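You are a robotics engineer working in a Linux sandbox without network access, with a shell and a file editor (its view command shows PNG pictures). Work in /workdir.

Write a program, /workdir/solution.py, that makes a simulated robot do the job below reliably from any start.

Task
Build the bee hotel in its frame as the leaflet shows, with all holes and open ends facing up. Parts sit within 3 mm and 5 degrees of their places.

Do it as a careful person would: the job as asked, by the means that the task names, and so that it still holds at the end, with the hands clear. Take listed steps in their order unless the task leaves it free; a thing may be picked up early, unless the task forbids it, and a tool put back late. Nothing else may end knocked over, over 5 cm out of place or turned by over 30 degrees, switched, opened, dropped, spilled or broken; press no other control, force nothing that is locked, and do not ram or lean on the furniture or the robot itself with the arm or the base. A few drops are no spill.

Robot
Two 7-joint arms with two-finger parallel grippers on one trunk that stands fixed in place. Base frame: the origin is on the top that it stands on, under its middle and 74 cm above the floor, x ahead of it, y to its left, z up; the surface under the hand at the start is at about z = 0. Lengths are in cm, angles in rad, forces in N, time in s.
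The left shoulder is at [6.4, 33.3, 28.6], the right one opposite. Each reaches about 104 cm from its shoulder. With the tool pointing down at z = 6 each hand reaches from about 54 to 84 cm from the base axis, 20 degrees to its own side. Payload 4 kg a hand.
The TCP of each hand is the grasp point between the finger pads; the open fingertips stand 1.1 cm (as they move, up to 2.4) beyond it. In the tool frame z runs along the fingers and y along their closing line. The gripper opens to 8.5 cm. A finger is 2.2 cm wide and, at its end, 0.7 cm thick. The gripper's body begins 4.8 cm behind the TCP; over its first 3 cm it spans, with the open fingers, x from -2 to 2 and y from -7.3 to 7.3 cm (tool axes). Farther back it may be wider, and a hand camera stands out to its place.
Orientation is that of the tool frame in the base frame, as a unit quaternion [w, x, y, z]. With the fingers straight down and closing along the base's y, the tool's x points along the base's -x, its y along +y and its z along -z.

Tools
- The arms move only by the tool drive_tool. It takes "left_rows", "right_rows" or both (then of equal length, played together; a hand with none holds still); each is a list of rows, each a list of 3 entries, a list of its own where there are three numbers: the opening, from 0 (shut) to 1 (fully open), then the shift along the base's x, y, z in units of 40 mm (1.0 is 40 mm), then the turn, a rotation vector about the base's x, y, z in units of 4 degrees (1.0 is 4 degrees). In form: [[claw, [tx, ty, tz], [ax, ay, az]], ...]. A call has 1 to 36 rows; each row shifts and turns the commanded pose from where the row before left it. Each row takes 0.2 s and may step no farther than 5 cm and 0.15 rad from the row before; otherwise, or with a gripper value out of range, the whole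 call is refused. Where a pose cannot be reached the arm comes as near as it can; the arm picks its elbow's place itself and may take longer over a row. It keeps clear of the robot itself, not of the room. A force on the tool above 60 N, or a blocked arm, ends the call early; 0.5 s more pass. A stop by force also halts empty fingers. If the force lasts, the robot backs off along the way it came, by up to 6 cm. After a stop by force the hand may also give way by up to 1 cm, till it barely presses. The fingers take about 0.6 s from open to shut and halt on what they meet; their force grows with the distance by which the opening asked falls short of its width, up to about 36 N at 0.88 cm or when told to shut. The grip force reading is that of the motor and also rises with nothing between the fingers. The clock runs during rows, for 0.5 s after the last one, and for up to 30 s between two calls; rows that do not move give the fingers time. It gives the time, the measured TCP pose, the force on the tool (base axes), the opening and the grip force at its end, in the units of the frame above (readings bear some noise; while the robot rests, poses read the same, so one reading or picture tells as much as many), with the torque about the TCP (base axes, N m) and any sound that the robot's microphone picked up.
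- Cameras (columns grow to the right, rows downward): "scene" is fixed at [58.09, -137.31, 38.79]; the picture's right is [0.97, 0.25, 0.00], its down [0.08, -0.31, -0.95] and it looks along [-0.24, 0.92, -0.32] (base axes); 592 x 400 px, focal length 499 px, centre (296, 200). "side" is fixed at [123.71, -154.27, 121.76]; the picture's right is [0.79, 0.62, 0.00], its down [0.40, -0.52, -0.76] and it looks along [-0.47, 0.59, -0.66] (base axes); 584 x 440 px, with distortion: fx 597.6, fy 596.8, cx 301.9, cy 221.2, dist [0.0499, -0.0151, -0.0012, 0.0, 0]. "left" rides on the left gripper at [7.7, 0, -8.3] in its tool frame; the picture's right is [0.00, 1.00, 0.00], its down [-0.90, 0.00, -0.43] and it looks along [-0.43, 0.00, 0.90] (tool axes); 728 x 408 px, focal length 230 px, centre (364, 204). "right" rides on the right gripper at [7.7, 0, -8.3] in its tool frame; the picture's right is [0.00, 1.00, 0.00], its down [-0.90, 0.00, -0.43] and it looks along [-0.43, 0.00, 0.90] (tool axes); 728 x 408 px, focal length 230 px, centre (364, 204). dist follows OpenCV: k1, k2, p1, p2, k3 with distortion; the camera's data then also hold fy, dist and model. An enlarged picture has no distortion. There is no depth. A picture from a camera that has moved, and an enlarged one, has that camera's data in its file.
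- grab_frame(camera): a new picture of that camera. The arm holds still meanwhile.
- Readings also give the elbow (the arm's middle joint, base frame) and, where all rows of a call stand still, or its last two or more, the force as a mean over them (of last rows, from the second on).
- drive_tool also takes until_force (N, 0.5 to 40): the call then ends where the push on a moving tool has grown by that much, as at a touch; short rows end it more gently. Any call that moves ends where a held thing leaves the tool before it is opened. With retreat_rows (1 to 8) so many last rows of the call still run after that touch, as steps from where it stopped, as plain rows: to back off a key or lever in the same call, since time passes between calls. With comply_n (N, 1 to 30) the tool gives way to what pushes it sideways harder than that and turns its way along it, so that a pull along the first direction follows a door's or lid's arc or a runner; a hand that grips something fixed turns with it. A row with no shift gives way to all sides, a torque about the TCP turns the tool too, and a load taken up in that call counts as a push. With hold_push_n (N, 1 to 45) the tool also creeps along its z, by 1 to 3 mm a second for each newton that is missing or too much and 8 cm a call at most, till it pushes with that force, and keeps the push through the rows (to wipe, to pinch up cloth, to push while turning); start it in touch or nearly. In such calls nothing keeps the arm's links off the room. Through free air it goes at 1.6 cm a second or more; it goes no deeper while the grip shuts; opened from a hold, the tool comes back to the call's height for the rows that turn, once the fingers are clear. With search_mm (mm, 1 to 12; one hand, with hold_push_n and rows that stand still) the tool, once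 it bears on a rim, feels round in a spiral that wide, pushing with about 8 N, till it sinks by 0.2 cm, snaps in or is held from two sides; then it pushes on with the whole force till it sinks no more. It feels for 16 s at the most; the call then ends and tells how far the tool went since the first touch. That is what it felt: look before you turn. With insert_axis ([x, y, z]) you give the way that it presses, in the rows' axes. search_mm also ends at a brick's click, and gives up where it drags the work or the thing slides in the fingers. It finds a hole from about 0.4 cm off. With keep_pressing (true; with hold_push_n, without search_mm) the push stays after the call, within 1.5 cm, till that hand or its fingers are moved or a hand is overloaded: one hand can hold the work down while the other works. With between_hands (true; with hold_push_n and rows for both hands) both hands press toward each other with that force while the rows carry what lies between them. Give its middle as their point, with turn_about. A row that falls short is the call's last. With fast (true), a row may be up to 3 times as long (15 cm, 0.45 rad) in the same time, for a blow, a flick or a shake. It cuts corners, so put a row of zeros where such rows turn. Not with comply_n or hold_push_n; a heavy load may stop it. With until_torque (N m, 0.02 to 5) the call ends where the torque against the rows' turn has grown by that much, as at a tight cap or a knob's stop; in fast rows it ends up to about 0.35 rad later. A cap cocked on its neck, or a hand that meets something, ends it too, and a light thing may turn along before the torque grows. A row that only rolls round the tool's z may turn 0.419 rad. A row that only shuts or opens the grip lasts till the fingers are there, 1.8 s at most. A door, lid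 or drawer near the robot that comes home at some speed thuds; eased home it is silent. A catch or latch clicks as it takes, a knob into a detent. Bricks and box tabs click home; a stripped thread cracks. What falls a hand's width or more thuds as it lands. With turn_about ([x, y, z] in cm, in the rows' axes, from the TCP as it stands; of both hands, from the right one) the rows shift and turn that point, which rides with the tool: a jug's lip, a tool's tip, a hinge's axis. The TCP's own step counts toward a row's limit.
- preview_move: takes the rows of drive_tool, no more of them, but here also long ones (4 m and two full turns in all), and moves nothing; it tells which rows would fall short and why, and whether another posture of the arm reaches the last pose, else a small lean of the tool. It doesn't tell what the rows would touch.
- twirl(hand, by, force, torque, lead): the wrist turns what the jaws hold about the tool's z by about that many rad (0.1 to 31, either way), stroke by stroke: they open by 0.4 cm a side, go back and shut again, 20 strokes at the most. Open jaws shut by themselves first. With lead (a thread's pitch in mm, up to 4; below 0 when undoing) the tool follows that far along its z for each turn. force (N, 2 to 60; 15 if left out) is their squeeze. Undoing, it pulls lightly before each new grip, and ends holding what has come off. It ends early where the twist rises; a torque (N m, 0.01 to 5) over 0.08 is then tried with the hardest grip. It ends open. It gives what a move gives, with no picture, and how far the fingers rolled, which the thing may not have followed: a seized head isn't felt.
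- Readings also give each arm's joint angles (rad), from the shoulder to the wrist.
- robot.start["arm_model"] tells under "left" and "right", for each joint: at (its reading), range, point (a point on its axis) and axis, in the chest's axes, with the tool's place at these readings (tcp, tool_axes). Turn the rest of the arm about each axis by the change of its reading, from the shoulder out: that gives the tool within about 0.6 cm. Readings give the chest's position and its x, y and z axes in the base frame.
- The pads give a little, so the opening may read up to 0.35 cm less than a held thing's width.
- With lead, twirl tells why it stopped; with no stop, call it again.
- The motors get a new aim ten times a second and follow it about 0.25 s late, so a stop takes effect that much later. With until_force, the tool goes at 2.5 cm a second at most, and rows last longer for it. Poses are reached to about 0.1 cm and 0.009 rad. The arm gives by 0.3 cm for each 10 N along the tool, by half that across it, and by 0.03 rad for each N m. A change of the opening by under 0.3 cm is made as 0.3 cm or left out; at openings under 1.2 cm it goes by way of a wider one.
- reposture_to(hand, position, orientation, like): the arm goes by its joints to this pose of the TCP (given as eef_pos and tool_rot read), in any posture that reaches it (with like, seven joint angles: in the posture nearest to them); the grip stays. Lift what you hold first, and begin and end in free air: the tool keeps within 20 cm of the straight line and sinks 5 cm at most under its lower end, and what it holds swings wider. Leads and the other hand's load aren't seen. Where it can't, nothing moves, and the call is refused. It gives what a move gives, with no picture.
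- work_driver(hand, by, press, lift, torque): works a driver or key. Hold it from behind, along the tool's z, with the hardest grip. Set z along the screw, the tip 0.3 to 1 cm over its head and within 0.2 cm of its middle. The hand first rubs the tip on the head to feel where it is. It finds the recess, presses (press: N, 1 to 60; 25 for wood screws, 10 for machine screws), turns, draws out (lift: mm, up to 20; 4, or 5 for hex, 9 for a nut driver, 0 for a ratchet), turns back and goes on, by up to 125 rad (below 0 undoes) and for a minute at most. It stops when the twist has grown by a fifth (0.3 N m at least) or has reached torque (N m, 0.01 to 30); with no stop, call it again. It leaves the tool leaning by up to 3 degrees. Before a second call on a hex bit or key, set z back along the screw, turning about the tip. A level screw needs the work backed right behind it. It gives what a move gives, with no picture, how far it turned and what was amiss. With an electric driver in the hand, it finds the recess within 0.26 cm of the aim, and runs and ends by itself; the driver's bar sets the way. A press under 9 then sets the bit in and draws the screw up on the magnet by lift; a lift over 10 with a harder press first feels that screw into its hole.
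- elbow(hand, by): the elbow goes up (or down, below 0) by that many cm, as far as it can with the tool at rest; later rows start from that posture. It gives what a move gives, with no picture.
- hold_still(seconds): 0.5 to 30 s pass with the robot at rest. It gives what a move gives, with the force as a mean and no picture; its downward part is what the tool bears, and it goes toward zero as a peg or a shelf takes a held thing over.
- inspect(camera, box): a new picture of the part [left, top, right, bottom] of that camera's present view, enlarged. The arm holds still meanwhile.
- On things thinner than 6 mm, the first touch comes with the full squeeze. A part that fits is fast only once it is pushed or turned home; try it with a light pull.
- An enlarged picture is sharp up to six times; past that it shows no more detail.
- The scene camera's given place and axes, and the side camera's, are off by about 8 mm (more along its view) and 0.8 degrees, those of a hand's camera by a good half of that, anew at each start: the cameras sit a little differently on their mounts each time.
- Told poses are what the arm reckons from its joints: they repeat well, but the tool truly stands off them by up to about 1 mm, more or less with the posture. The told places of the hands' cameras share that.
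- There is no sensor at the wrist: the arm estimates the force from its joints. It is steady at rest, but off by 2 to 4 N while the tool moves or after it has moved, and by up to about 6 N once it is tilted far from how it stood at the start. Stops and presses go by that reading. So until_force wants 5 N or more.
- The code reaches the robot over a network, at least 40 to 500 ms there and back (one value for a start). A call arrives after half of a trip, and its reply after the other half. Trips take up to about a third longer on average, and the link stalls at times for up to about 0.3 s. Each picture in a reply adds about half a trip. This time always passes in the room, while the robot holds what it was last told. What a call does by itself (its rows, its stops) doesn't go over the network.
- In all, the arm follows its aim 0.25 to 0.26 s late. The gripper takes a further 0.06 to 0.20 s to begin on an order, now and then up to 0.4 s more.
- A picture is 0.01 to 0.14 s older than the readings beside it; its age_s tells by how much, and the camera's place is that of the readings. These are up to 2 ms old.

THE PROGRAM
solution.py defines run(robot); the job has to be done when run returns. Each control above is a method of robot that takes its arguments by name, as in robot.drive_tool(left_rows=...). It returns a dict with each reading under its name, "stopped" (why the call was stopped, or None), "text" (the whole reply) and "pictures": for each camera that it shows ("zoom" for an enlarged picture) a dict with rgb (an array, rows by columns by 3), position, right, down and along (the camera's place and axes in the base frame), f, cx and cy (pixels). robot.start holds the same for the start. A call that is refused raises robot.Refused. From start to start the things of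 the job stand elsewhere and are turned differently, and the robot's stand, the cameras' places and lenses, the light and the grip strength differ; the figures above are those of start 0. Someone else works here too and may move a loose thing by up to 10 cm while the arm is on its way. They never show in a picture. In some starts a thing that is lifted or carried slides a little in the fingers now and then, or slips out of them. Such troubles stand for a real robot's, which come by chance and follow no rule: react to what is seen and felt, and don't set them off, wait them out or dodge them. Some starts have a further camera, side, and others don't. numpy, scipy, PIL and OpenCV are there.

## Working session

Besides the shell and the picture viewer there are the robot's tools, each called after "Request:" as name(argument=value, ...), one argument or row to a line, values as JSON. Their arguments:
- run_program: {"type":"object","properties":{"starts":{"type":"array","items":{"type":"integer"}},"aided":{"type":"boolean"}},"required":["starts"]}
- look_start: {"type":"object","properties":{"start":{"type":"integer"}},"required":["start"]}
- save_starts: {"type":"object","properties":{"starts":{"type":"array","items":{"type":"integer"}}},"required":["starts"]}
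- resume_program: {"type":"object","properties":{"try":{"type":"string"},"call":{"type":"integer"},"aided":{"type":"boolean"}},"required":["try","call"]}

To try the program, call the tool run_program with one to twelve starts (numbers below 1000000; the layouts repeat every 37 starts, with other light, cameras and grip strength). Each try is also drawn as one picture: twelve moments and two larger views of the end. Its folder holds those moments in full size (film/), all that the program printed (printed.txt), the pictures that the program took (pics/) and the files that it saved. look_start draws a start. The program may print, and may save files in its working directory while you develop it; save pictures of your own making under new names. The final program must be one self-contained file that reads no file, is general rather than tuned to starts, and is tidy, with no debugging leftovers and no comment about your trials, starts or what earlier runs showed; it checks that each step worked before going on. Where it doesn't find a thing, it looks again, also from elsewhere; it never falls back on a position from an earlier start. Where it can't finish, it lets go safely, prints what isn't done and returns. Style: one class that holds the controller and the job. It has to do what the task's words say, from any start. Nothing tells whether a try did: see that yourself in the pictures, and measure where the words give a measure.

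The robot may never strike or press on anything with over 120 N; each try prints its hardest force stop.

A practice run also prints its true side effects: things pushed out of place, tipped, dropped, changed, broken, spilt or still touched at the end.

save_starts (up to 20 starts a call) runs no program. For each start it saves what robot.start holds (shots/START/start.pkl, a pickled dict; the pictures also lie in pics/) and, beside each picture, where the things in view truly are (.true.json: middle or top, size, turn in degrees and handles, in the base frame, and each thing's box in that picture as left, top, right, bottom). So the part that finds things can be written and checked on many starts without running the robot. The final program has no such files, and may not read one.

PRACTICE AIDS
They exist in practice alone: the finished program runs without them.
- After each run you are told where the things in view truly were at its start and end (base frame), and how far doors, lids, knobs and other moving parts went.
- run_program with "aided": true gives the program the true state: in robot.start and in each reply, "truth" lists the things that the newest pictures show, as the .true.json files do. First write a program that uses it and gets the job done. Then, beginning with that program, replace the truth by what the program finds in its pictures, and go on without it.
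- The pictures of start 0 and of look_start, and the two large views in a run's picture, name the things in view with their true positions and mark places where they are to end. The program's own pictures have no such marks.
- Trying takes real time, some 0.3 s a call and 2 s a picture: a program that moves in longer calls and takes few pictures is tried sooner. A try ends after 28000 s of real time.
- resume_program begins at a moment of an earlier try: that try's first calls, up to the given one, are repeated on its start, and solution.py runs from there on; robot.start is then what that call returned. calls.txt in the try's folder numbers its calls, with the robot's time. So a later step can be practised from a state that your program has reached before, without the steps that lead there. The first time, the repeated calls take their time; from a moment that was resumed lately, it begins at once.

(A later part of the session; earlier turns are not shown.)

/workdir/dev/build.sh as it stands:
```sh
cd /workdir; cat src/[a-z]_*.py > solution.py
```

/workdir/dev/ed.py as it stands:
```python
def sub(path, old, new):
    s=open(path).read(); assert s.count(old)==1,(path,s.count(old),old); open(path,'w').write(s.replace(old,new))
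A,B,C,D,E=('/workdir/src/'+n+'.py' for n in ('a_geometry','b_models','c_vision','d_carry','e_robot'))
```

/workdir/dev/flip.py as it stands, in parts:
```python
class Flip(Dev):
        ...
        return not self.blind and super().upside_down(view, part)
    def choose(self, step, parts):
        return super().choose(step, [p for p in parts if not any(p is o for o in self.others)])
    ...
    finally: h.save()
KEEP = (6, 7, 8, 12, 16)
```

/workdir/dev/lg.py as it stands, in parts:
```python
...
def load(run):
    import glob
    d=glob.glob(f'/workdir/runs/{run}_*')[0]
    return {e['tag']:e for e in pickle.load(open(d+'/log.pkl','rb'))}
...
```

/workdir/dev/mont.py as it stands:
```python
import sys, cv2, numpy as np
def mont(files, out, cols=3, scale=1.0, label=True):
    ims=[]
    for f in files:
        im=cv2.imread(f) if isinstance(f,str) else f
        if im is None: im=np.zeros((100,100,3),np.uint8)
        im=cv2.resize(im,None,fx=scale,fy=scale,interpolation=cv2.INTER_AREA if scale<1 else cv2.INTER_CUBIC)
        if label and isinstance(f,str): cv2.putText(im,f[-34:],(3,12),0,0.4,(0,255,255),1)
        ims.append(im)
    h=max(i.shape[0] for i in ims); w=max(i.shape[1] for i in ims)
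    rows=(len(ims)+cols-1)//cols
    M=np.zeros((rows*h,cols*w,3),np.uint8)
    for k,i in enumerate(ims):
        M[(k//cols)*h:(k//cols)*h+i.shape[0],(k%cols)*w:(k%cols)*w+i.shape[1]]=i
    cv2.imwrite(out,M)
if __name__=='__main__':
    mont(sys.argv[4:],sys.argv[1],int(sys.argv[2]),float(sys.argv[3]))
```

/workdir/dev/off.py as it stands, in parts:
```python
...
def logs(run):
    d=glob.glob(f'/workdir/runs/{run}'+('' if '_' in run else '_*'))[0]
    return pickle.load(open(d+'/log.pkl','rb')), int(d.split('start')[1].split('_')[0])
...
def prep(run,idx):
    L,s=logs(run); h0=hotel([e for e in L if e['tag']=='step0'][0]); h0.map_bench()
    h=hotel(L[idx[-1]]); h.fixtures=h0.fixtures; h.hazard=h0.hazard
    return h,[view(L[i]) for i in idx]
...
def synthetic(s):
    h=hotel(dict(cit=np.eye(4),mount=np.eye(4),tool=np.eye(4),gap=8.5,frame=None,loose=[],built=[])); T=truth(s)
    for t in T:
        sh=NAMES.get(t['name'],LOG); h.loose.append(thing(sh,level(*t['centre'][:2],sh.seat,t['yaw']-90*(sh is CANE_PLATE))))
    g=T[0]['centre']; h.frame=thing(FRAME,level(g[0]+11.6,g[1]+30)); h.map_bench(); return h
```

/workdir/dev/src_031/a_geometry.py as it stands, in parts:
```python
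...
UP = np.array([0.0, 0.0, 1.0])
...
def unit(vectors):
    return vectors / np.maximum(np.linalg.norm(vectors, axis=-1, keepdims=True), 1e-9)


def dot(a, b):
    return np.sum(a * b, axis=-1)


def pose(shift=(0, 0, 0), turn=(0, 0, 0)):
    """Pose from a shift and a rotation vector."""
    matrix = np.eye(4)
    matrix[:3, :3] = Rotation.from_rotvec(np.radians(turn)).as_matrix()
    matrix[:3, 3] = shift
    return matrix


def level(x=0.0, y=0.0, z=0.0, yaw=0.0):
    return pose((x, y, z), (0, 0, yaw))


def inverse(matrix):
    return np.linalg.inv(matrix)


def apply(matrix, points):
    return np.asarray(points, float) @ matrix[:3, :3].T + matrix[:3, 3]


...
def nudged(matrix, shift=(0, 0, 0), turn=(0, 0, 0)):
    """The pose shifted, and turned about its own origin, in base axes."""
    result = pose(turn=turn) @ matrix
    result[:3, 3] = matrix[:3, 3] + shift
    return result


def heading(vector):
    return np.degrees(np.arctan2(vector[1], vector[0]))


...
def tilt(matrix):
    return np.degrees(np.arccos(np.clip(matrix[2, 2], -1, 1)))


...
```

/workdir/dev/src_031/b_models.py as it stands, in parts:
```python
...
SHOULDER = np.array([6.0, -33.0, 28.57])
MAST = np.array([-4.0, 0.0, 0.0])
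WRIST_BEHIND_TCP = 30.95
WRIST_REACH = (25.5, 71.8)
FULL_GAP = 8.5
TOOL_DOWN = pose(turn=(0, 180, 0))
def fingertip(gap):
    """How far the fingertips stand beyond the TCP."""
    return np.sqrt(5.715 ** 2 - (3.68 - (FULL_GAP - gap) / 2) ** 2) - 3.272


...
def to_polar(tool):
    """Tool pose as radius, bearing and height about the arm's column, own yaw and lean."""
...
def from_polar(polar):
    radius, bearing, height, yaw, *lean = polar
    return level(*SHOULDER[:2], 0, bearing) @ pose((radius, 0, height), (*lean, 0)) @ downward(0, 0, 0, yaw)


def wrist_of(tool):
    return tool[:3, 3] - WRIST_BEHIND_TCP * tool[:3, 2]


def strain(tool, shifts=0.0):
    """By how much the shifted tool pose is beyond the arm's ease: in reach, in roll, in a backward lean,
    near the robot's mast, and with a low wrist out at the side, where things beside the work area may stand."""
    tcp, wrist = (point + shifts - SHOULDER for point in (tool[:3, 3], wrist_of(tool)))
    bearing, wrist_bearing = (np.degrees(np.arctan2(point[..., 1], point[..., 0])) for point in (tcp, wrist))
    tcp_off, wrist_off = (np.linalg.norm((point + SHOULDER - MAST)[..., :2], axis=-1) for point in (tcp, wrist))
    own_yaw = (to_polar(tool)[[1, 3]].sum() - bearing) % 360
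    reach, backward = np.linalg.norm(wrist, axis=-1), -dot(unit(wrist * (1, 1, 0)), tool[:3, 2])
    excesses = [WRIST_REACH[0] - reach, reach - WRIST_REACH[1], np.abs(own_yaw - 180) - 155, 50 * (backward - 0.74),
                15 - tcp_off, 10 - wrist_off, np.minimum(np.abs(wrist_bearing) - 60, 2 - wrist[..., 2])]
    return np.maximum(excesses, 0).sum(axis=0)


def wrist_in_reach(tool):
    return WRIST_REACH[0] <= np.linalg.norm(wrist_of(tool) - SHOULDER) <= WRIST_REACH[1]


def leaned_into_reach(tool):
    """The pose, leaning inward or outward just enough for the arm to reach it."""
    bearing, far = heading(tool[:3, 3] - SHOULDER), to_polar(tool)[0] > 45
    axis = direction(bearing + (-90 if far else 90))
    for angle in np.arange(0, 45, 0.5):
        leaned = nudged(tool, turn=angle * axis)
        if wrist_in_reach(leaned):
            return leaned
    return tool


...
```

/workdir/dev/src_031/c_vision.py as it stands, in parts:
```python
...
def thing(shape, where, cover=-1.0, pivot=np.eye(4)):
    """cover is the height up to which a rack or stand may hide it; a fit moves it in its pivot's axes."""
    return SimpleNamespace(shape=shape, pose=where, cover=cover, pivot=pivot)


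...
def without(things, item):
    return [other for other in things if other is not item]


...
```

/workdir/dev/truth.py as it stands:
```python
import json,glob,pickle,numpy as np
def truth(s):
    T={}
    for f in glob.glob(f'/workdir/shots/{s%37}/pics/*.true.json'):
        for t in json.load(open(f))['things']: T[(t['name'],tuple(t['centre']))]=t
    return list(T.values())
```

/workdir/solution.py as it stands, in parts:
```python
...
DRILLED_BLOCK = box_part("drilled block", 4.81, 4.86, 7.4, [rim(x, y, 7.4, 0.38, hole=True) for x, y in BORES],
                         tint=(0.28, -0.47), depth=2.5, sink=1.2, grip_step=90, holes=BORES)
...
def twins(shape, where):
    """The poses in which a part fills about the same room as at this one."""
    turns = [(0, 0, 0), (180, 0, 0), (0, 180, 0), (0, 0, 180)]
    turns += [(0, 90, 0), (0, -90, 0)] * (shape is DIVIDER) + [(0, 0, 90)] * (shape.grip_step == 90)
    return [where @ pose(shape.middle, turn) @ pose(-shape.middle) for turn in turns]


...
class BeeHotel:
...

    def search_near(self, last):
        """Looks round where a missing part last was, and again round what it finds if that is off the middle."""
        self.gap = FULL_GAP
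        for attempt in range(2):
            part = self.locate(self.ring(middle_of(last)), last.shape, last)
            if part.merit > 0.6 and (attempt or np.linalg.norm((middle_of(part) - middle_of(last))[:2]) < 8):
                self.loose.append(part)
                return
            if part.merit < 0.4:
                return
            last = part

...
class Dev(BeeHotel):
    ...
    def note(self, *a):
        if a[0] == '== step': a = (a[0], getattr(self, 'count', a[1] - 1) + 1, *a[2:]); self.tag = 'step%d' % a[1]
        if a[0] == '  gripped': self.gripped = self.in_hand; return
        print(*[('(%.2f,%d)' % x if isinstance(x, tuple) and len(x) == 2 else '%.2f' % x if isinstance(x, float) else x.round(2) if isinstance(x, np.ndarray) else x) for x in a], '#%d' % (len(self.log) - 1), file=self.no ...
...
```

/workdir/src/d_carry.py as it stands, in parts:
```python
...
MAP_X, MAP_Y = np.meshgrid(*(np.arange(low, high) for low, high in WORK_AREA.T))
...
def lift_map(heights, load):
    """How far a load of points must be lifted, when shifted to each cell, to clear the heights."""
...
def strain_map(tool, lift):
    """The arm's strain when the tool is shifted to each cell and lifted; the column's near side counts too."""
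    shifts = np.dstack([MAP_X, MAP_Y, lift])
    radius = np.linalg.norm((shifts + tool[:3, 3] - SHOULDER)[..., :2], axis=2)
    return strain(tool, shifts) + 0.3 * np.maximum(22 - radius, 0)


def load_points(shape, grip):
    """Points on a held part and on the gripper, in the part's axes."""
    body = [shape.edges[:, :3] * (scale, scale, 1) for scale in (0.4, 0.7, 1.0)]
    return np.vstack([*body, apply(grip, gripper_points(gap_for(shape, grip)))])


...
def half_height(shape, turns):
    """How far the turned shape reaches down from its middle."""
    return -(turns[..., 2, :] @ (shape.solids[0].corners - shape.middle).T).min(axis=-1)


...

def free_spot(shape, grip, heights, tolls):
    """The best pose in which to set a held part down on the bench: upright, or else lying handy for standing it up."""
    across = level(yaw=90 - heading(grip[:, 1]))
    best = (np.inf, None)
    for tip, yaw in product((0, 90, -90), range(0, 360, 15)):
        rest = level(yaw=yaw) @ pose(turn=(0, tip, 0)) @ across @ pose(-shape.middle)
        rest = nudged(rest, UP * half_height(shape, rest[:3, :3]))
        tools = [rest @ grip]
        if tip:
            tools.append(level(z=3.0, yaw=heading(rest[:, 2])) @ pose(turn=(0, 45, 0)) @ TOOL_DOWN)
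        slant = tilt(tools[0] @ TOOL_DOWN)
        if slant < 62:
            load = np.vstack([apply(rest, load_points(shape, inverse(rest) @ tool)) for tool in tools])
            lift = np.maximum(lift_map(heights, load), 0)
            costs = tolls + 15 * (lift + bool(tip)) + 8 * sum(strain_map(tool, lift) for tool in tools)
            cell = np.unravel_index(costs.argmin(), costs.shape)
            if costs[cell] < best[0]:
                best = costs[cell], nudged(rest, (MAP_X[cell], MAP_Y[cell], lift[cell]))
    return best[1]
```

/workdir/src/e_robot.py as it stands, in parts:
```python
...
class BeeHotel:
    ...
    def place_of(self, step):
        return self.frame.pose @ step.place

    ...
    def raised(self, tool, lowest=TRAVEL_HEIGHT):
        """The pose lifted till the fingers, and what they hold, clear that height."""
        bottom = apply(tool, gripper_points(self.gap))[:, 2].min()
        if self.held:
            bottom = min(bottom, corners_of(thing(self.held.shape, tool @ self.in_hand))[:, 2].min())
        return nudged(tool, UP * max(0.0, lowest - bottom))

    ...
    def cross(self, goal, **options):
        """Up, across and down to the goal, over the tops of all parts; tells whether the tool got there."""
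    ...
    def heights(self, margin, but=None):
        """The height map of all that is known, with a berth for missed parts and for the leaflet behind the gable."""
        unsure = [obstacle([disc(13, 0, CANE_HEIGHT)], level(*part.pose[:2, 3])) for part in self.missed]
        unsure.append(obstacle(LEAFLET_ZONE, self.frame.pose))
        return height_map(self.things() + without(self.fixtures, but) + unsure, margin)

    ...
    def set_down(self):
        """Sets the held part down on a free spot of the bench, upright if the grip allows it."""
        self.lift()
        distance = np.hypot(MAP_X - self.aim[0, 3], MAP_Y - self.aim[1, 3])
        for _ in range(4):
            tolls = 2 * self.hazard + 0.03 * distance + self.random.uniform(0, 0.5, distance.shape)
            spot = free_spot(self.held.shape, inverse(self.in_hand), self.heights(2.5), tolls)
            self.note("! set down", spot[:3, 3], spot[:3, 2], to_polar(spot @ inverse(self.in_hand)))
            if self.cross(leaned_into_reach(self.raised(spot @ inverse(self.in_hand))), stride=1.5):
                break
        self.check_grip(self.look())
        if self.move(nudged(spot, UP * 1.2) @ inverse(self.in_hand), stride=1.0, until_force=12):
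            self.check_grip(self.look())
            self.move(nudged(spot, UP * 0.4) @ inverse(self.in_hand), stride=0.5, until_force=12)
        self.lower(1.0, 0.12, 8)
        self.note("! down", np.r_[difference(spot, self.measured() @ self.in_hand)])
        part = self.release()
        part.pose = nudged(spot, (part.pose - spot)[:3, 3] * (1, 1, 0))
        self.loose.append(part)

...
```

```bash
cd /workdir/dev; python rep.py 033 162 | grep -v "in hand" | cut -c1-110 | head -60; python - <<'E'
import pickle,numpy as np
s=pickle.load(open('../shots/0/start.pkl','rb'))
m=s['arm_model']['right']
js=m['joints'] if 'joints' in m else m
P=np.array([j['point'] for j in js]); print([j['range'] for j in js]); print(np.linalg.norm(P[3]-P[1]),np.linalg.norm(P[5]-P[3]))
E
```

```text
##### 162
0 ! rescue lacewing block 12.09 [19.36 -7.87 7.4 ] [ 30.79 62.41 8.34 185. -3.49 39.85] #12
0  gone lacewing block [ 0.08 -0.05 0.11] (0.18,107) #13
0 ! unwind [-0.18 0.04 -1.34 2.25 0.06 0.89 1.32] #17
0  check [ 0.19 -0.04 -0.02 -0. 0.21 0.37] (0.71,109) #34
1  seen cane plate [-0.02 -0.01 -0.02] (0.74,254) #36
2 ! rescue thick cane 12.44 [ 12.94 -37.3 8.92] [ 8.83 -32.75 7.5 167.75 8.49 39.09] #47
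2 ! set down [ 55.23 -71.14 1.57] [-0.5 -0.87 0. ] [ 62.49 -39.14 2.39 99.12 -49.6 -7.96] #51
2 ! down [-0.03 0.03 0.27 -0.25 0.41 -0.1 ] #55
2 ! rescue thick cane 4.11 [ 55.2 -71.11 1.57] [ 62.76 -40.74 2.84 280.75 39.3 7.45] #55
2  seen thick cane [-0.2 0.06 -1.18] (0.46,70) #56
2 ! rescue thick cane 4.97 [ 50.08 -78.52 1.34] [ 62.74 -42.87 2.67 99.02 -40.44 -6.42] #60
2 ! set down [ 44. -75. 0.] [0. 0. 1.] [ 57.36 -46.64 3.3 241.66 -42.89 23.19] #64
2 ! down [-0.01 0.01 0.1 -0.08 0.28 -0.15] #68
3 ! rescue thin cane 12.19 [ 19.04 -34.48 8.92] [ 13.6 -8.05 7.41 323.05 24.05 31.97] #79
3  seen thin cane [-0.01 -0.04 -0. ] (0.67,25) #80
3  seen thin cane [-0.02 -0.03 0. ] (0.42,23) #81
3 ! set down [ 54.23 -71.14 1.92] [-0.5 -0.87 0. ] [ 61.79 -39.85 2.6 279.86 -49.36 -8.58] #83
3 ! down [ 0. -0. -0.35 -0.22 0.14 -0.05] #87
3 ! rescue thin cane 3.99 [ 54.23 -71.14 1.92] [ 62. -41.1 2.87 281.1 39.25 7.71] #87
3  seen thin cane [-0.09 0.04 -1.21] (0.65,63) #88
3  seen thin cane [-0.01 0.01 -0.14] (0.40,43) #89
3 ! take failed [0.03 0.01 0.04] #89
3 ! rescue thin cane 5.87 [ 48.96 -79.67 1.09] [ 62.39 -43.73 2.56 102.72 -50.05 -11.29] #93
3 ! set down [ 42. -69. 0.] [0. 0. 1.] [ 52.43 -44.65 3.97 194.67 -9.93 38.16] #97
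3 ! short [ 0.44 -0.42 1.76] [-6.58 -0.04 -3.3 ] [-0.67 1.15 0.13 0.52 0.08 2.05 0.15] #97
3 ! set down [ 43. -68. 0.] [0. 0. 1.] [ 52.39 -43.98 3.97 163.99 10.92 37.88] #97
3 ! short [-0.03 -0.65 1.72] [-6.69 0.11 19.48] [-0.73 1.14 0.02 0.52 0.07 2.05 0.03] #97
3 ! set down [ 43. -68. 0.] [0. 0. 1.] [ 52.39 -43.98 3.97 163.99 10.92 37.88] #97
3 ! short [ 0.12 -0.52 1.93] [-6.03 -1.21 12.19] [-0.8 1.14 -0.11 0.52 0.08 2.05 -0.1 ] #97
3 ! set down [ 42. -69. 0.] [0. 0. 1.] [ 52.43 -44.65 3.97 194.67 -9.93 38.16] #97
3 ! short [0.22 0.03 1.84] [ -3.57 -2.74 -11.59] [-0.75 1.14 0.03 0.53 0.02 2.05 0.04] #97
3 ! down [ 0.06 0.05 0.08 0.09 -0.13 0.21] #101
3 ! short [-0.02 -0.05 -1.92] [-0.33 -0.36 -0.01] [-0.7 1.25 0.04 0.49 0.1 2.05 0.22] #101
3 ! short [ 1.31 -0.87 -0.42] [ 9.22 36.56 -28.96] [-0.69 1.23 0.1 0.5 0.06 2.05 0.24] #101
3 ! unwind [-0.69 1.23 0.1 0.5 0.06 2.05 0.24] #101
4 ! rescue log 12.23 [ 48.84 -60.21 7.85] [ 50.83 -32.04 6.3 77.04 -38.98 8.97] #114
4 ! set down [ 51.96 -64.6 2.7 ] [-0.5 -0.87 0. ] [ 55.96 -36.14 3.08 276.39 -48.41 -5.42] #118
4 ! down [ 0.16 0.11 0.14 -0.44 0.28 -0.15] #122
4 ! rescue log 3.72 [ 52.12 -64.49 2.7 ] [ 56.33 -38.66 3.11 98.67 39.55 6.01] #122
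4  seen log [ 0.07 -0.07 -0.27] (0.72,123) #123
4  seen log [0.07 0.1 0.12] (0.73,66) #124
4 ! set down [ 45. -72. 0.] [0. 0. 1.] [ 55.2 -44.77 4.47 59.92 -43.35 25.53] #126
4 ! down [ 0.03 -0.07 0.18 -0.28 0.56 -0.08] #130
4 ! upside down #131
4 ! rescue log 12.32 [ 44.95 -72.06 7.85] [ 55.34 -44.77 4.34 59.87 -34.6 20.08] #131
4  seen log [-0.03 -0.02 0. ] (0.60,54) #132
4 ! set down [ 50.02 -69.21 2.7 ] [-0.26 -0.97 0. ] [ 58.51 -42.39 2.97 297.42 -43.61 -22.62] #135
4 ! down [-0.06 0. 0.62 -0.15 -0.09 -0.34] #139
4 ! rescue log 3.85 [ 49.95 -69.2 2.7 ] [ 58.93 -43.43 3.34 298.44 35.18 19.03] #139
4 ! set down [ 45. -74. 0.] [0. 0. 1.] [ 56.7 -45.98 4.44 241.12 -43.73 24.5 ] #143
4 ! down [ 0.05 0.07 0.17 -0.03 0.13 -0.06] #147Traceback (most recent call last):
  File "<stdin>", line 5, in <module>
TypeError: string indices must be integers, not 'str'
```

```bash
cd /workdir/dev; python - <<'E'
import pickle,numpy as np
s=pickle.load(open('../shots/0/start.pkl','rb'))
m=s['arm_model']['right']; print(m.keys()); print(m['range'])
P=np.array(m['point']); print(P, np.linalg.norm(P[3]-P[1]),np.linalg.norm(P[5]-P[3]))
E
cat > t47.py <<'E'
from off import *
for s in range(0,20,2):
  out=[]
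  for k,leans in ((4,(140,90,45)),(8,(140,90,45))):
    h=synthetic(s)
    for st in h.steps[:k+1]:
        p=[p for p in h.loose if p.shape is st.shape][0]; h.loose=without(h.loose,p); h.built.append(thing(st.shape,h.place_of(st)))
    h.built.pop(); sh=st.shape
    for lean in leans:
        grip=level(z=(0.25 if lean>100 else 0.75 if lean<80 else 0.5)*sh.height)@pose(turn=(0,-lean,0))@TOOL_DOWN@level(z=0.3-fingertip(sh.width))
        spot=free_spot(sh,grip,h.heights(MARGIN),TOLL(h.hazard))
        lift=spot[2,3]-(sh.width/2 if tilt(spot)>45 else 0); m=apply(spot,sh.middle)
        out.append('(%3.0f,%4.0f) e%4.1f l%.1f s%.0f'%(*m[:2],h.frame.pose[0,3]+10-m[0],abs(lift),strain(spot@grip)))
  print(s,' | '.join(out))
E
sh build.sh; sed 's/MARGIN/2.5/; s/TOLL(h.hazard)/2*h.hazard/' t47.py > t47a.py; python t47a.py
```

```text
dict_keys(['at', 'range', 'point', 'axis', 'slides', 'tcp', 'tool_axes'])
[[-3.05433, 3.05433], [-2.19911, 2.19911], [-3.05433, 3.05433], [0.03491, 2.53073], [-3.05433, 3.05433], [-2.04204, 2.04204], [-3.05433, 3.05433]]
[[  6.   -33.   -12.83]
 [  5.86 -33.52   0.  ]
 [  8.87 -35.    20.78]
 [ 12.45 -35.39  41.52]
 [ 28.62 -48.25  38.72]
 [ 36.64 -55.03  37.31]
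 [ 36.67 -55.03  20.57]] 42.08129513216056 31.44216595592613
0 ( 66, -55) e-2.9 l0.0 s0 | ( 53, -31) e10.1 l0.0 s0 | ( 50, -29) e13.1 l0.0 s0 | ( 49, -21) e14.1 l0.0 s0 | ( 43, -31) e20.1 l0.0 s0 | ( 42, -33) e21.1 l0.0 s0
2 ( 52, -60) e 1.1 l0.0 s0 | ( 18,  -4) e35.1 l0.0 s0 | ( 19,  -6) e34.1 l0.0 s0 | ( 36, -25) e17.1 l0.0 s0 | ( 34, -30) e19.1 l0.0 s0 | ( 34, -24) e19.1 l0.0 s0
4 ( 63, -60) e 0.1 l0.0 s0 | ( 46, -27) e17.1 l0.0 s0 | ( 41, -31) e22.1 l0.0 s0 | ( 46, -27) e17.1 l0.0 s0 | ( 43, -30) e20.1 l0.0 s0 | ( 42, -33) e21.1 l0.0 s0
6 ( 49, -32) e 9.1 l0.0 s0 | ( 45, -35) e13.1 l0.0 s0 | ( 31, -17) e27.1 l0.0 s0 | ( 35, -11) e23.1 l0.0 s0 | ( 31, -16) e27.1 l0.0 s0 | ( 31, -20) e27.1 l0.0 s0
8 ( 42, -16) e21.1 l0.0 s0 | ( 40, -14) e23.1 l0.0 s0 | ( 39, -14) e24.1 l0.0 s0 | ( 41, -17) e22.1 l0.0 s0 | ( 40, -15) e23.1 l0.0 s0 | ( 42, -33) e21.1 l0.0 s0
10 ( 48, -28) e15.1 l0.0 s0 | ( 43, -35) e20.1 l0.0 s0 | ( 43, -20) e20.1 l0.0 s0 | ( 44, -23) e19.1 l0.0 s0 | ( 38, -18) e25.1 l0.0 s0 | ( 44, -28) e19.1 l0.0 s0
12 ( 63, -62) e 0.1 l0.0 s0 | ( 46, -18) e17.1 l0.0 s0 | ( 27, -61) e36.1 l0.0 s0 | ( 45, -26) e18.1 l0.0 s0 | ( 43, -31) e20.1 l0.0 s0 | ( 42, -33) e21.1 l0.0 s0
14 ( 51, -67) e 2.1 l0.0 s0 | ( 27, -15) e26.1 l0.0 s0 | ( 31, -36) e22.1 l0.0 s0 | ( 35, -31) e18.1 l0.0 s0 | ( 33, -36) e20.1 l0.0 s0 | ( 22, -69) e31.1 l0.0 s0
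16 ( 57, -54) e 1.1 l0.0 s0 | ( 52, -29) e 6.1 l0.0 s0 | ( 22, -55) e36.1 l0.0 s0 | ( 39, -13) e19.1 l0.0 s0 | ( 37, -10) e21.1 l0.0 s0 | ( 43, -19) e15.1 l0.0 s0
18 ( 66, -51) e-2.9 l0.0 s0 | ( 62, -54) e 1.1 l0.0 s0 | ( 45, -17) e18.1 l0.0 s0 | ( 55, -74) e 8.1 l0.0 s0 | ( 55, -79) e 8.1 l0.0 s0 | ( 42, -33) e21.1 l0.0 s0
```

```bash
cd /workdir/dev; python - <<'E'
from ed import *
s=open(D).read(); a=s.index('def free_spot')
s=s[:a]+'''def free_spot(shape, grip, heights, tolls):
    """The best pose in which to set a held part down on the bench: upright, or else lying handy for standing it up."""
    def lift_and_cost(tool):
        needed = np.maximum(lift_map(heights, apply(rest, load_points(shape, inverse(rest) @ tool))), 0)
        return needed, 15 * needed + 8 * strain_map(tool, needed)

    across = level(yaw=90 - heading(grip[:, 1]))
    best = (np.inf, None)
    for tip, yaw in product((0, 90, -90), range(0, 360, 15)):
        rest = level(yaw=yaw) @ pose(turn=(0, tip, 0)) @ across @ pose(-shape.middle)
        rest = nudged(rest, UP * half_height(shape, rest[:3, :3]))
        if tilt(rest @ grip @ TOOL_DOWN) < 62:
            lift, costs = lift_and_cost(rest @ grip)
            if tip:
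                next_tool = level(z=3.0, yaw=heading(rest[:, 2])) @ pose(turn=(0, 45, 0)) @ TOOL_DOWN
                costs += 15 + 2 * np.sqrt(lift_and_cost(next_tool)[1])
            costs += tolls
            cell = np.unravel_index(costs.argmin(), costs.shape)
            if costs[cell] < best[0]:
                best = costs[cell], nudged(rest, (MAP_X[cell], MAP_Y[cell], lift[cell]))
    return best[1]
'''
open(D,'w').write(s)
sub(E,'''        for _ in range(4):
            tolls = 2 * self.hazard + 0.03 * distance + self.random.uniform(0, 0.5, distance.shape)
            spot = free_spot(self.held.shape, inverse(self.in_hand), self.heights(2.5), tolls)
''','''        tolls = 2 * self.hazard + 30 * np.maximum(self.hazard - 2, 0) + 0.03 * distance
        for _ in range(4):
            tolls += self.random.uniform(0, 0.5, tolls.shape)
            spot = free_spot(self.held.shape, inverse(self.in_hand), self.heights(2.0), tolls)
''')
sub(E,'''            if self.cross(leaned_into_reach(self.raised(spot @ inverse(self.in_hand))), stride=1.5):
                break
''','''            if self.cross(leaned_into_reach(self.raised(spot @ inverse(self.in_hand))), stride=1.5):
                break
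            tolls += 20 * (np.hypot(MAP_X - spot[0, 3], MAP_Y - spot[1, 3]) < 7)
''')
sub(B,'''WRIST_BEHIND_TCP = 30.95
WRIST_REACH = (25.5, 71.8)
''','''UPPER_ARM, FOREARM, WRIST_BEHIND_TCP = 42.08, 31.44, 30.95
WRIST_REACH = (25.5, 71.8)
WRIST_BEND = 114.0
''')
sub(B,'''def strain(tool, shifts=0.0):
    """By how much the shifted tool pose is beyond the arm's ease: in reach, in roll, in a backward lean,
''','''def wrist_bend(tool, shifts=0.0):
    """The angle between the forearm, with the elbow up, and the fingers of the shifted tool."""
    wrist = wrist_of(tool) + shifts - SHOULDER
    reach = np.linalg.norm(wrist, axis=-1)
    cosine = (reach ** 2 + FOREARM ** 2 - UPPER_ARM ** 2) / (2 * reach * FOREARM)
    slope = np.arcsin(wrist[..., 2] / reach) - np.arccos(np.clip(cosine, -1, 1))
    along = np.cos(slope) * dot(unit(wrist * (1, 1, 0)), tool[:3, 2]) + np.sin(slope) * tool[2, 2]
    return np.degrees(np.arccos(np.clip(along, -1, 1)))


def strain(tool, shifts=0.0):
    """By how much the shifted tool pose is beyond the arm's ease: in reach, in roll, in bend, in a backward lean,
''')
sub(B,'''    excesses = [WRIST_REACH[0] - reach, reach - WRIST_REACH[1], np.abs(own_yaw - 180) - 155, 50 * (backward - 0.74),
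''','''    excesses = [WRIST_REACH[0] - reach, reach - WRIST_REACH[1], np.abs(own_yaw - 180) - 155,
                wrist_bend(tool, shifts) + 5 - WRIST_BEND, 50 * (backward - 0.74),
''')
sub(B,'''    return WRIST_REACH[0] <= np.linalg.norm(wrist_of(tool) - SHOULDER) <= WRIST_REACH[1]
''','''    reach = np.linalg.norm(wrist_of(tool) - SHOULDER)
    return WRIST_REACH[0] <= reach <= WRIST_REACH[1] and wrist_bend(tool) <= WRIST_BEND
''')
sub(B,'''    bearing, far = heading(tool[:3, 3] - SHOULDER), to_polar(tool)[0] > 45
''','''    bearing, far = heading(tool[:3, 3] - SHOULDER), np.linalg.norm(wrist_of(tool) - SHOULDER) > 45
''')
E
sh build.sh; sed 's/MARGIN/2.0/; s/TOLL(h.hazard)/2*h.hazard+30*np.maximum(h.hazard-2,0)/' t47.py > t47a.py; python t47a.py; python - <<'E'
from off import *
for p in ([48.37,2.79,2.99,162.48,14.84,47],[45.53,3.93,3.23,161.07,-12.97,-37.84],[52.43,-44.65,3.97,194.67,-9.93,38.16],[52.43,-44.65,15.97,194.67,-9.93,38.16],[45.7,5.68,4.42,129.05,38.58,32.16],[45.7,5.68,16.42,129.05,38.58,32.16],[47.17,33.62,4.25,176.42,2.61,39.72],[47.17,33.62,16.25,176.42,2.61,39.72],[30.33,-4.36,2.9,214.45,-28.53,41.98],[30.33,-4.36,15.9,214.45,-28.53,41.98],[44,0,27,90,0,0],[64,0,21,90,0,0],[40,0,32,90,0,0],[10,0,32,90,0,0],[22,0,32,90,0,0],[8.83,-32.75,7.5,167.75,8.49,39.09],[8.83,-32.75,22.5,167.75,8.49,39.09]):
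    t=from_polar(p); print(p[0],p[2],p[5],round(wrist_bend(t),1),round(np.linalg.norm(wrist_of(t)-SHOULDER),1),to_polar(leaned_into_reach(t))[4:])
E
```

```text
0 ( 57, -65) e 6.1 l0.0 s0 | ( 52, -31) e11.1 l0.0 s0 | ( 50, -27) e13.1 l0.0 s0 | ( 50, -22) e13.1 l0.0 s0 | ( 42, -31) e21.1 l0.0 s0 | ( 48, -64) e15.1 l0.0 s0
2 ( 16,  -4) e37.1 l0.0 s0 | ( 20,  -6) e33.1 l0.0 s0 | ( 20,  -8) e33.1 l0.0 s0 | ( 36, -26) e17.1 l0.0 s0 | ( 32, -31) e21.1 l0.0 s0 | ( 35, -31) e18.1 l0.0 s0
4 ( 56, -67) e 7.1 l0.9 s0 | ( 41, -31) e22.1 l0.0 s0 | ( 42, -32) e21.1 l0.0 s0 | ( 45, -27) e18.1 l0.0 s0 | ( 42, -31) e21.1 l0.0 s0 | ( 48, -64) e15.1 l0.0 s0
6 ( 42, -36) e16.1 l0.0 s0 | ( 42, -36) e16.1 l0.0 s0 | ( 31, -17) e27.1 l0.0 s0 | ( 35, -11) e23.1 l0.0 s0 | ( 31, -16) e27.1 l0.0 s0 | ( 41, -69) e17.1 l0.0 s0
8 ( 42, -16) e21.1 l0.0 s0 | ( 39, -14) e24.1 l0.0 s0 | ( 29, -61) e34.1 l0.0 s0 | ( 41, -17) e22.1 l0.0 s0 | ( 40, -15) e23.1 l0.0 s0 | ( 51, -65) e12.1 l0.0 s0
10 ( 47, -29) e16.1 l0.0 s0 | ( 43, -36) e20.1 l0.0 s0 | ( 45, -28) e18.1 l0.0 s0 | ( 44, -23) e19.1 l0.0 s0 | ( 38, -18) e25.1 l0.0 s0 | ( 45, -39) e18.1 l0.0 s0
12 ( 41, -15) e22.1 l0.0 s0 | ( 41, -16) e22.1 l0.0 s0 | ( 42, -32) e21.1 l0.0 s0 | ( 44, -27) e19.1 l0.0 s0 | ( 42, -31) e21.1 l0.0 s0 | ( 48, -64) e15.1 l0.0 s0
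14 ( 42, -34) e11.1 l0.0 s0 | ( 28, -18) e25.1 l0.0 s0 | ( 32, -37) e21.1 l0.0 s0 | ( 34, -32) e19.1 l0.0 s0 | ( 32, -36) e21.1 l0.0 s0 | ( 35, -36) e18.1 l0.0 s0
16 ( 50, -28) e 8.1 l0.0 s0 | ( 23, -57) e35.1 l0.0 s0 | ( 24, -56) e34.1 l0.0 s0 | ( 39, -13) e19.1 l0.0 s0 | ( 37, -12) e21.1 l0.0 s0 | ( 45, -59) e13.1 l0.0 s0
18 ( 56, -68) e 7.1 l0.9 s0 | ( 43, -16) e20.1 l0.0 s0 | ( 44, -18) e19.1 l0.0 s0 | ( 55, -74) e 8.1 l0.0 s0 | ( 44, -30) e19.1 l0.0 s0 | ( 48, -64) e15.1 l0.0 s0
48.37 2.99 47 117.6 71.3 [14.695 45.047]
45.53 3.23 -37.84 43.6 27.5 [-12.97 -37.84]
52.43 3.97 38.16 113.1 71.6 [-9.93 38.16]
52.43 15.97 38.16 126.6 72.5 [-9.713 32.22 ]
45.7 4.42 32.16 95.5 63.8 [38.58 32.16]
45.7 16.42 32.16 105.8 64.1 [38.58 32.16]
47.17 4.25 39.72 100.8 67.0 [ 2.61 39.72]
47.17 16.25 39.72 113.3 67.9 [ 2.61 39.72]
30.33 2.9 41.98 79.2 52.3 [-28.53  41.98]
30.33 15.9 41.98 93.2 52.4 [-28.53  41.98]
44 27 0 71.1 52.9 [ 0. -0.]
64 21 0 84.4 68.1 [ 0. -0.]
40 32 0 77.8 52.7 [ 0. -0.]
10 32 0 86.6 35.8 [ 0. -0.]
22 32 0 77.5 40.8 [ 0. -0.]
8.83 7.5 39.09 46.6 28.7 [ 8.49 39.09]
8.83 22.5 39.09 81.1 33.6 [ 8.49 39.09]
```

```bash
cd /workdir/dev; python - <<'E'
s=open('flip.py').read()
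s=s.replace("    def choose(","""    def search_near(self, last):
        n = len(self.loose); super().search_near(last)
        if getattr(self, 'blind', False) and len(self.loose) > n and self.loose[-1].shape.holes:
            p = self.loose[-1]; p.pose = twins(p.shape, p.pose)[1]; self.note('! blind flip')
    def choose(""")
s=s.replace("KEEP = (6, 7, 8, 12, 16)","KEEP = (4, 6, 7, 8, 12, 16)")
open('flip.py','w').write(s)
E
sh build.sh; cat flip.py >> ../solution.py; rm ../runs/033*/log.pkl
```

```text
(no output)
```

Request:
run_program(
  starts=[149,152,162],
  aided=true,
)

```text
start 149: the program ran to its end; ended at 1503 s after 601 calls; force stops 0; side effects: wj bees block1 on the floor; wj bees hatch on the floor; picture: runs/034_start149/film.png
truly, at the start (base frame, cm): grooved shelf board middle [41.5, -79.0, 3.6], turned 90.0 degrees; plain shelf board middle [36.5, -79.0, 3.6], turned 90.0 degrees; divider board middle [46.5, -83.7, 3.6], turned 90.0 degrees; drilled block middle [22.4, -41.8, 3.7], turned -54.0 degrees; roof board middle [31.5, -79.0, 5.0], turned 90.0 degrees; divider board middle [46.5, -74.3, 3.6], turned 90.0 degrees; drilled block middle [42.9, -17.5, 3.7], turned -143.0 degrees; roof board middle [26.5, -79.0, 5.0], turned 90.0 degrees; lacewing block middle [18.8, -24.5, 3.7], turned -101.0 degrees; cane plate middle [56.0, -72.7, 1.7], turned 91.0 degrees; thick bamboo cane middle [13.9, -42.9, 4.5], turned -22.0 degrees; thin bamboo cane middle [29.0, -29.5, 4.5], turned 90.0 degrees; thin bamboo cane middle [35.0, -23.7, 4.5], turned 90.0 degrees; thick bamboo cane middle [60.6, -15.6, 4.5], turned 109.0 degrees; thick bamboo cane middle [52.9, -19.4, 4.5], turned -109.0 degrees; thin bamboo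 cane middle [29.0, -17.9, 4.5], turned 90.0 degrees
truly, at the end (base frame, cm): grooved shelf board middle [41.5, -79.0, 3.6], turned 90.0 degrees; plain shelf board middle [36.5, -79.0, 3.6], turned 90.0 degrees; divider board middle [46.5, -83.7, 3.6], turned 90.0 degrees; drilled block middle [60.0, -33.5, -71.6], turned 72.0 degrees; roof board middle [31.5, -79.0, 5.0], turned 90.0 degrees; divider board middle [46.5, -74.3, 3.6], turned 90.0 degrees; drilled block middle [42.9, -17.5, 3.7], turned -143.0 degrees; roof board middle [26.5, -79.0, 5.0], turned 90.0 degrees; lacewing block middle [81.3, -35.8, -71.6], turned -12.0 degrees; cane plate middle [42.2, -49.0, 7.3], turned 90.0 degrees; thick bamboo cane middle [40.3, -51.9, 5.7], turned 174.0 degrees; thin bamboo cane middle [29.0, -29.5, 4.5], turned 90.0 degrees; thin bamboo cane middle [40.4, -46.3, 5.7], turned -10.0 degrees; thick bamboo cane middle [60.6, -15.6, 4.5], turned 109.0 degrees; thick bamboo cane middle [52.9, -19.4, 4.5], turned -109.0 degrees; thin bamboo cane middle [29.0, -17.9, 4.5], turned 90.0 degrees
skip 0 the drilled block can't be gripped as it lies
skip 1 the lacewing block was not found
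The bee hotel is built.

start 152: the program ran to its end; ended at 1696 s after 711 calls; force stops 0; side effects: none; picture: runs/034_start152/film.png
truly, at the start (base frame, cm): grooved shelf board middle [41.5, -79.0, 3.6], turned 90.0 degrees; plain shelf board middle [36.5, -79.0, 3.6], turned 90.0 degrees; divider board middle [46.5, -83.7, 3.6], turned 90.0 degrees; drilled block middle [42.8, -23.7, 3.7], turned -2.0 degrees; roof board middle [31.5, -79.0, 5.0], turned 90.0 degrees; divider board middle [46.5, -74.3, 3.6], turned 90.0 degrees; drilled block middle [41.4, -15.6, 3.7], turned -138.0 degrees; roof board middle [26.5, -79.0, 5.0], turned 90.0 degrees; lacewing block middle [20.2, -12.5, 3.7], turned 171.0 degrees; cane plate middle [56.6, -74.2, 1.7], turned 91.0 degrees; thick bamboo cane middle [52.7, -21.8, 4.5], turned 62.0 degrees; thin bamboo cane middle [29.0, -29.5, 4.5], turned 90.0 degrees; thin bamboo cane middle [35.0, -23.7, 4.5], turned 90.0 degrees; thick bamboo cane middle [13.8, -33.1, 4.5], turned -112.0 degrees; thick bamboo cane middle [54.6, -33.4, 4.5], turned 99.0 degrees; thin bamboo cane middle [29.0, -17.9, 4.5], turned 90.0 degrees
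truly, at the end (base frame, cm): grooved shelf board middle [41.5, -79.0, 3.6], turned 90.0 degrees; plain shelf board middle [36.5, -79.0, 3.6], turned 90.0 degrees; divider board middle [46.5, -83.6, 3.6], turned 90.0 degrees; drilled block middle [28.3, -63.4, 3.7], turned 97.0 degrees; roof board middle [31.5, -79.0, 5.0], turned 90.0 degrees; divider board middle [46.3, -74.3, 3.6], turned 90.0 degrees; drilled block middle [41.4, -15.6, 3.7], turned -138.0 degrees; roof board middle [26.5, -79.0, 5.0], turned 90.0 degrees; lacewing block middle [48.9, -49.2, 4.9], turned 90.0 degrees; cane plate middle [42.0, -49.0, 7.3], turned 90.0 degrees; thick bamboo cane middle [52.7, -21.8, 4.5], turned 62.0 degrees; thin bamboo cane middle [29.0, -29.5, 4.5], turned 90.0 degrees; thin bamboo cane middle [35.0, -23.7, 4.5], turned 90.0 degrees; thick bamboo cane middle [13.8, -33.1, 4.5], turned -112.0 degrees; thick bamboo cane middle [54.6, -33.4, 4.5], turned 99.0 degrees; thin bamboo cane middle [29.0, -17.9, 4.5], turned 90.0 degrees
skip 0 the drilled block could not be set in its place
The bee hotel is built.

start 162: the program ran to its end; ended at 1844 s after 822 calls; force stops 0; side effects: none; picture: runs/034_start162/film.png
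truly, at the start (base frame, cm): grooved shelf board middle [31.5, -84.0, 3.6], turned 90.0 degrees; plain shelf board middle [26.5, -84.0, 3.6], turned 90.0 degrees; divider board middle [36.5, -88.7, 3.6], turned 90.0 degrees; drilled block middle [37.3, -35.3, 3.7], turned 121.0 degrees; roof board middle [21.5, -84.0, 5.0], turned 90.0 degrees; divider board middle [36.5, -79.3, 3.6], turned 90.0 degrees; drilled block middle [36.3, -24.8, 3.7], turned -127.0 degrees; roof board middle [16.5, -84.0, 5.0], turned 90.0 degrees; lacewing block middle [19.3, -7.9, 3.7], turned -112.0 degrees; cane plate middle [44.0, -80.8, 1.7], turned 92.0 degrees; thick bamboo cane middle [12.9, -37.3, 4.5], turned 100.0 degrees; thin bamboo cane middle [19.0, -34.5, 4.5], turned 90.0 degrees; thin bamboo cane middle [25.0, -28.7, 4.5], turned 90.0 degrees; thick bamboo cane middle [5.0, -41.0, 4.5], turned -43.0 degrees; thick bamboo cane middle [48.8, -39.2, 4.5], turned -155.0 degrees; thin bamboo cane middle [19.0, -22.9, 4.5], turned 90.0 degrees
truly, at the end (base frame, cm): 
skip 0 the drilled block could not be set in its place
Not done: lacewing block
```

```bash
cd /workdir/dev; python rep.py 034 149 | grep -v "in hand\|! down" | cut -c1-112 | head -40; python rep.py 034 152 162| grep -v "in hand\|! down" | grep "^0\|###" | cut -c1-112 | head -70
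```

```text
##### 149
0 ! rescue drilled block 12.15 [ 22.41 -41.79 7.4 ] [ 19.91 -21.2 7.79 237.56 -42.2 26.82] #12
0 ! set down [ 69. -27.7 2.44] [0. 1. 0.] [ 63.25 4.54 5.17 265.39 39.65 -3.2 ] #16
0 ! rescue drilled block 3.48 [ 69.02 -27.67 2.44] [ 63.88 9.38 4.08 80.71 -39.43 6.72] #20
0  gone drilled block [-0.01 0.07 0.04] (0.26,68) #21
0 ! blind flip #29
0 FAILED RuntimeError("the drilled block can't be gripped as it lies") #29
1 ! rescue lacewing block 12.11 [ 18.85 -24.42 7.4 ] [ 15.74 34.81 6.04 224.31 -27.94 28.62] #29
1 ! set down [ 69. -27.7 2.43] [0. 1. 0.] [ 63.37 6.1 2.78 263.98 49.15 -5.18] #33
1 ! rescue lacewing block 3.46 [ 69.01 -27.67 2.43] [ 63.71 8.51 5.11 261.43 -39.58 5.79] #37
1  gone lacewing block [ 0.12 -0.01 -0.37] (0.13,151) #38
1 ! unwind [ 0.76 0.98 1.53 1.55 -0.98 1.55 -0.66] #39
1  search 37.00 lacewing block #50
1  search 44.00 lacewing block #62
1  search 30.00 lacewing block #74
1 FAILED RuntimeError('the lacewing block was not found') #78
2 ! unwind [-1.72 0.24 -1.7 2.21 0.28 0.99 1.02] #78
2  seen cane plate [-0.05 -0.01 0.05] (0.72,256) #80
3 ! rescue thick cane 12.17 [ 13.88 -42.89 8.92] [ 13.22 -51.18 7.39 186.18 -4.3 39.77] #91
3 ! set down [ 59.23 -67.14 1.63] [-0.5 -0.87 0. ] [ 63.34 -34.15 2.38 94.17 -50.21 -3.66] #95
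3 ! rescue thick cane 4.11 [ 59.3 -67.17 1.63] [ 63.55 -35.64 2.9 275.64 39.81 3.93] #99
3 ! set down [ 54. -76. 0.] [0. 0. 1.] [ 64.51 -40.45 3.03 265.35 -50. 3.84] #103
3 ! upside down #108
3 ! rescue thick cane 12.22 [ 53.96 -75.85 8.92] [ 64.36 -41.17 5.27 86.2 -39.91 2.65] #108
3  seen thick cane [ 0.01 -0.05 0. ] (0.66,25) #110
3 ! set down [ 59.23 -67.14 2.06] [-0.5 -0.87 0. ] [ 63.51 -36. 2.7 275.98 -50.31 -5.27] #112
3 ! rescue thick cane 3.84 [ 59.25 -67.16 2.06] [ 64.08 -39.54 3.22 279.54 39.45 6.63] #116
3  seen thick cane [ 0.17 -0.1 0.66] (0.71,70) #117
3  seen thick cane [ 0.08 -0.02 -0.28] (0.59,70) #118
3 ! take failed [ 0.04 -0.02 -0.14] #118
3 ! rescue thick cane 4.80 [ 59.58 -67.38 1.31] [ 64.15 -37.79 2.83 97.42 39.44 5.14] #122
3 ! set down [ 52. -66. 0.] [0. 0. 1.] [ 56.78 -37.13 5.69 277.11 49.98 6.27] #126
4 ! rescue thin cane 12.20 [ 35.06 -23.64 8.92] [ 31.06 18.36 7.41 26.64 -17.93 35.76] #141
4  seen thin cane [ 0.1 0. -0. ] (0.74,31) #142
4  seen thin cane [-0.04 0.01 0. ] (0.64,21) #143
4 ! set down [ 60.15 -60.85 1.94] [-0.71 -0.71 0. ] [ 60.36 -28.6 2.61 253.67 -48.1 14.09] #145
4 ! rescue thin cane 3.87 [ 60.34 -60.64 1.94] [ 59.04 -34.06 3.12 259.06 39.27 -7.6 ] #149
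4  seen thin cane [ 0. -0.01 0.14] (0.74,64) #150
4  seen thin cane [-0. 0.01 0.12] (0.43,63) #151
4 ! take failed [-0.03 0.02 -0.09] #151
##### 152
0 ! rescue drilled block 12.20 [ 42.75 -23.59 7.4 ] [ 38.7 17.67 8.34 249.48 -37.46 14.02] #12
0 ! set down [ 58.62 -62.38 3.34] [-0.71 -0.71 0. ] [ 60.5 -28.38 5.67 73.51 -47.24 13.99] #16
0 ! rescue drilled block 3.47 [ 58.7 -62.37 3.34] [ 58.69 -36.47 6.01 261.41 39.58 -5.78] #20
0  seen drilled block [-0.15 -0.02 -2.73] (0.63,152) #21
0  seen drilled block [-0.09 0.12 -1.02] (0.66,152) #22
0 ! set down [ 29. -63. 0.] [0. 0. 1.] [ 39.88 -48.74 8.64 228.1 -41.93 35.66] #24
0  seen drilled block [-0.06 -0.31 6.71] (0.24,142) #29
0 ! blind flip #33
0  seen drilled block [ 0.07 -0.02 0.2 ] (0.37,142) #34
0 ! blind flip #38
0 ! unwind [-1.92 0.45 -1.52 2.15 0.52 1.03 0.75] #38
0  seen drilled block [0.07 0.02 0.31] (0.39,142) #39
0 ! blind flip #43
0  seen drilled block [0.05 0.06 0.16] (0.38,142) #44
0 ! blind flip #48
0  seen drilled block [0.08 0.03 0.27] (0.38,142) #49
0 ! blind flip #53
0  seen drilled block [0.03 0. 0.34] (0.38,142) #54
0 ! blind flip #58
0 ! unwind [-1.92 0.51 -1.58 2.16 0.59 1.07 0.66] #58
0  seen drilled block [0.07 0.05 0.61] (0.37,142) #59
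0 ! blind flip #63
0  seen drilled block [0.09 0.01 0.24] (0.37,142) #64
0 ! blind flip #68
0  seen drilled block [ 0.07 0. -0.01] (0.40,142) #69
0 ! blind flip #73
0  seen drilled block [ 0.06 -0.01 -0.39] (0.38,142) #74
0 ! blind flip #78
0 ! unwind [-1.92 0.51 -1.58 2.16 0.59 1.07 0.66] #78
0  seen drilled block [0.04 0.03 0.21] (0.39,142) #79
0 ! blind flip #83
0  seen drilled block [0.05 0.03 0.59] (0.38,142) #84
0 FAILED RuntimeError('the drilled block could not be set in its place') #84
##### 162
0 ! rescue drilled block 12.15 [ 37.36 -35.31 7.4 ] [ 32.84 -7.56 8.34 308.32 31.38 24.8 ] #12
0 ! set down [ 43.62 -32.38 2.45] [-0.71 -0.71 0. ] [ 38.32 1.89 4.93 223.49 -34.38 36.25] #16
0 ! rescue drilled block 3.59 [ 43.64 -32.39 2.45] [ 35.41 -2.72 4.09 227.58 29.8 -26.68] #20
0 ! set down [ 43. -33. 0.26] [0. 0. 1.] [ 38.14 1.67 3.53 223.54 -33.9 36.43] #24
0  seen drilled block [ 0.05 -0.08 -0.05] (0.37,142) #29
0 ! blind flip #33
0  seen drilled block [ 0.02 -0. -0.21] (0.39,142) #34
0 ! blind flip #38
0 ! unwind [-1.01 0.45 -1.56 2.17 0.53 1.03 0.72] #38
0  seen drilled block [0.06 0.05 0.02] (0.38,142) #39
0 ! blind flip #43
0  seen drilled block [ 0.03 -0.01 -0.73] (0.39,142) #44
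0 ! blind flip #48
0 ! unwind [-0.99 0.3 -1.41 2.17 0.37 0.96 0.93] #48
0  seen drilled block [ 0.01 -0. -0.91] (0.38,142) #49
0 ! blind flip #53
0  seen drilled block [ 0.04 0.03 -1.13] (0.38,142) #54
0 ! blind flip #58
0 ! unwind [-0.98 0.27 -1.37 2.17 0.34 0.94 0.98] #58
0  seen drilled block [ 0.04 0.03 -1.24] (0.38,142) #59
0 ! blind flip #63
0  seen drilled block [ 0.04 0.01 -0.35] (0.39,142) #64
0 ! blind flip #68
0 ! unwind [-1. 0.31 -1.42 2.17 0.38 0.95 0.92] #68
0  seen drilled block [ 0.05 0. -1.33] (0.39,142) #69
0 ! blind flip #73
0  seen drilled block [ 0.05 0.02 -0.3 ] (0.39,142) #74
0 ! blind flip #78
0 ! unwind [-1. 0.3 -1.42 2.18 0.37 0.95 0.94] #78
0  seen drilled block [ 0.04 0. -0.56] (0.37,142) #79
0 ! blind flip #83
0  seen drilled block [ 0.04 0. -0.43] (0.38,142) #84
0 FAILED RuntimeError('the drilled block could not be set in its place') #84
```

```bash
cd /workdir/dev; grep -n "tolls" ../runs/034_start149/solution.py | tail -8; sh build.sh; python - <<'E'
from off import *
h,V=prep('034_start149',[15]); L,s=logs('034_start149'); e=L[16]
print(h.hazard.dtype, np.round(h.hazard[72,50:],1)); print(np.round(h.hazard[30,50:],1))
print([(p.shape.name[:6],p.pose[:2,3].round()) for p in h.loose])
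tolls=2*h.hazard+30*np.maximum(h.hazard-2,0)
print(free_spot(DRILLED_BLOCK,inverse(e['held'][1]),h.heights(2.0),tolls))
E
```

```text
841:    tolls = 1 + 0.5 * lifts + 0.5 * hazard + 8 * strains
842:    way = cheapest_cells(lifts, tolls, 1.5 + 3 * hazard, (0, *cells[0]), (-1, *cells[1]))
990:def free_spot(shape, grip, heights, tolls):
1006:            costs += tolls
1687:        tolls = 2 * self.hazard + 30 * np.maximum(self.hazard - 2, 0) + 0.03 * distance
1689:            tolls += self.random.uniform(0, 0.5, tolls.shape)
1690:            spot = free_spot(self.held.shape, inverse(self.in_hand), self.heights(2.0), tolls)
1694:            tolls += 20 * (np.hypot(MAP_X - spot[0, 3], MAP_Y - spot[1, 3]) < 7)
float32 [0.  0.  0.  0.  0.  0.  0.  0.  0.1 0.3 0.6 0.9 1.3 1.8 1.8 1.8 1.8 1.8 1.8 2.  2.  2.  2.  2.3]
[0.  0.  0.  0.  0.  0.  0.1 0.3 0.6 0.9 1.3 1.8 2.3 3.  3.  3.  3.  3.  3.  3.  3.  3.  3.  3. ]
[('divide', array([ 47., -84.])), ('groove', array([ 42., -79.])), ('plain ', array([ 37., -79.])), ('lacewi', array([ 19., -24.])), ('thick ', array([ 14., -43.])), ('divide', array([ 47., -74.])), ('cane p', array([ 56., -73.])), ('roof b', array([ 27., -79.])), ('roof b', array([ 32., -79.])), ('thin c', array([ 35., -24.])), ('thin c', array([ 29., -29.])), ('drille', array([ 43., -17.])), ('thick ', array([ 53., -19.])), ('log', array([ 51., -28.])), ('thin c', array([ 29., -18.])), ('thick ', array([30., -6.])), ('thin c', array([ 35., -12.])), ('thick ', array([ 61., -16.]))]
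[[ -1.     0.     0.    69.  ]
 [  0.    -0.     1.   -27.7 ]
 [  0.     1.     0.     2.43]
 [  0.     0.     0.     1.  ]]
```

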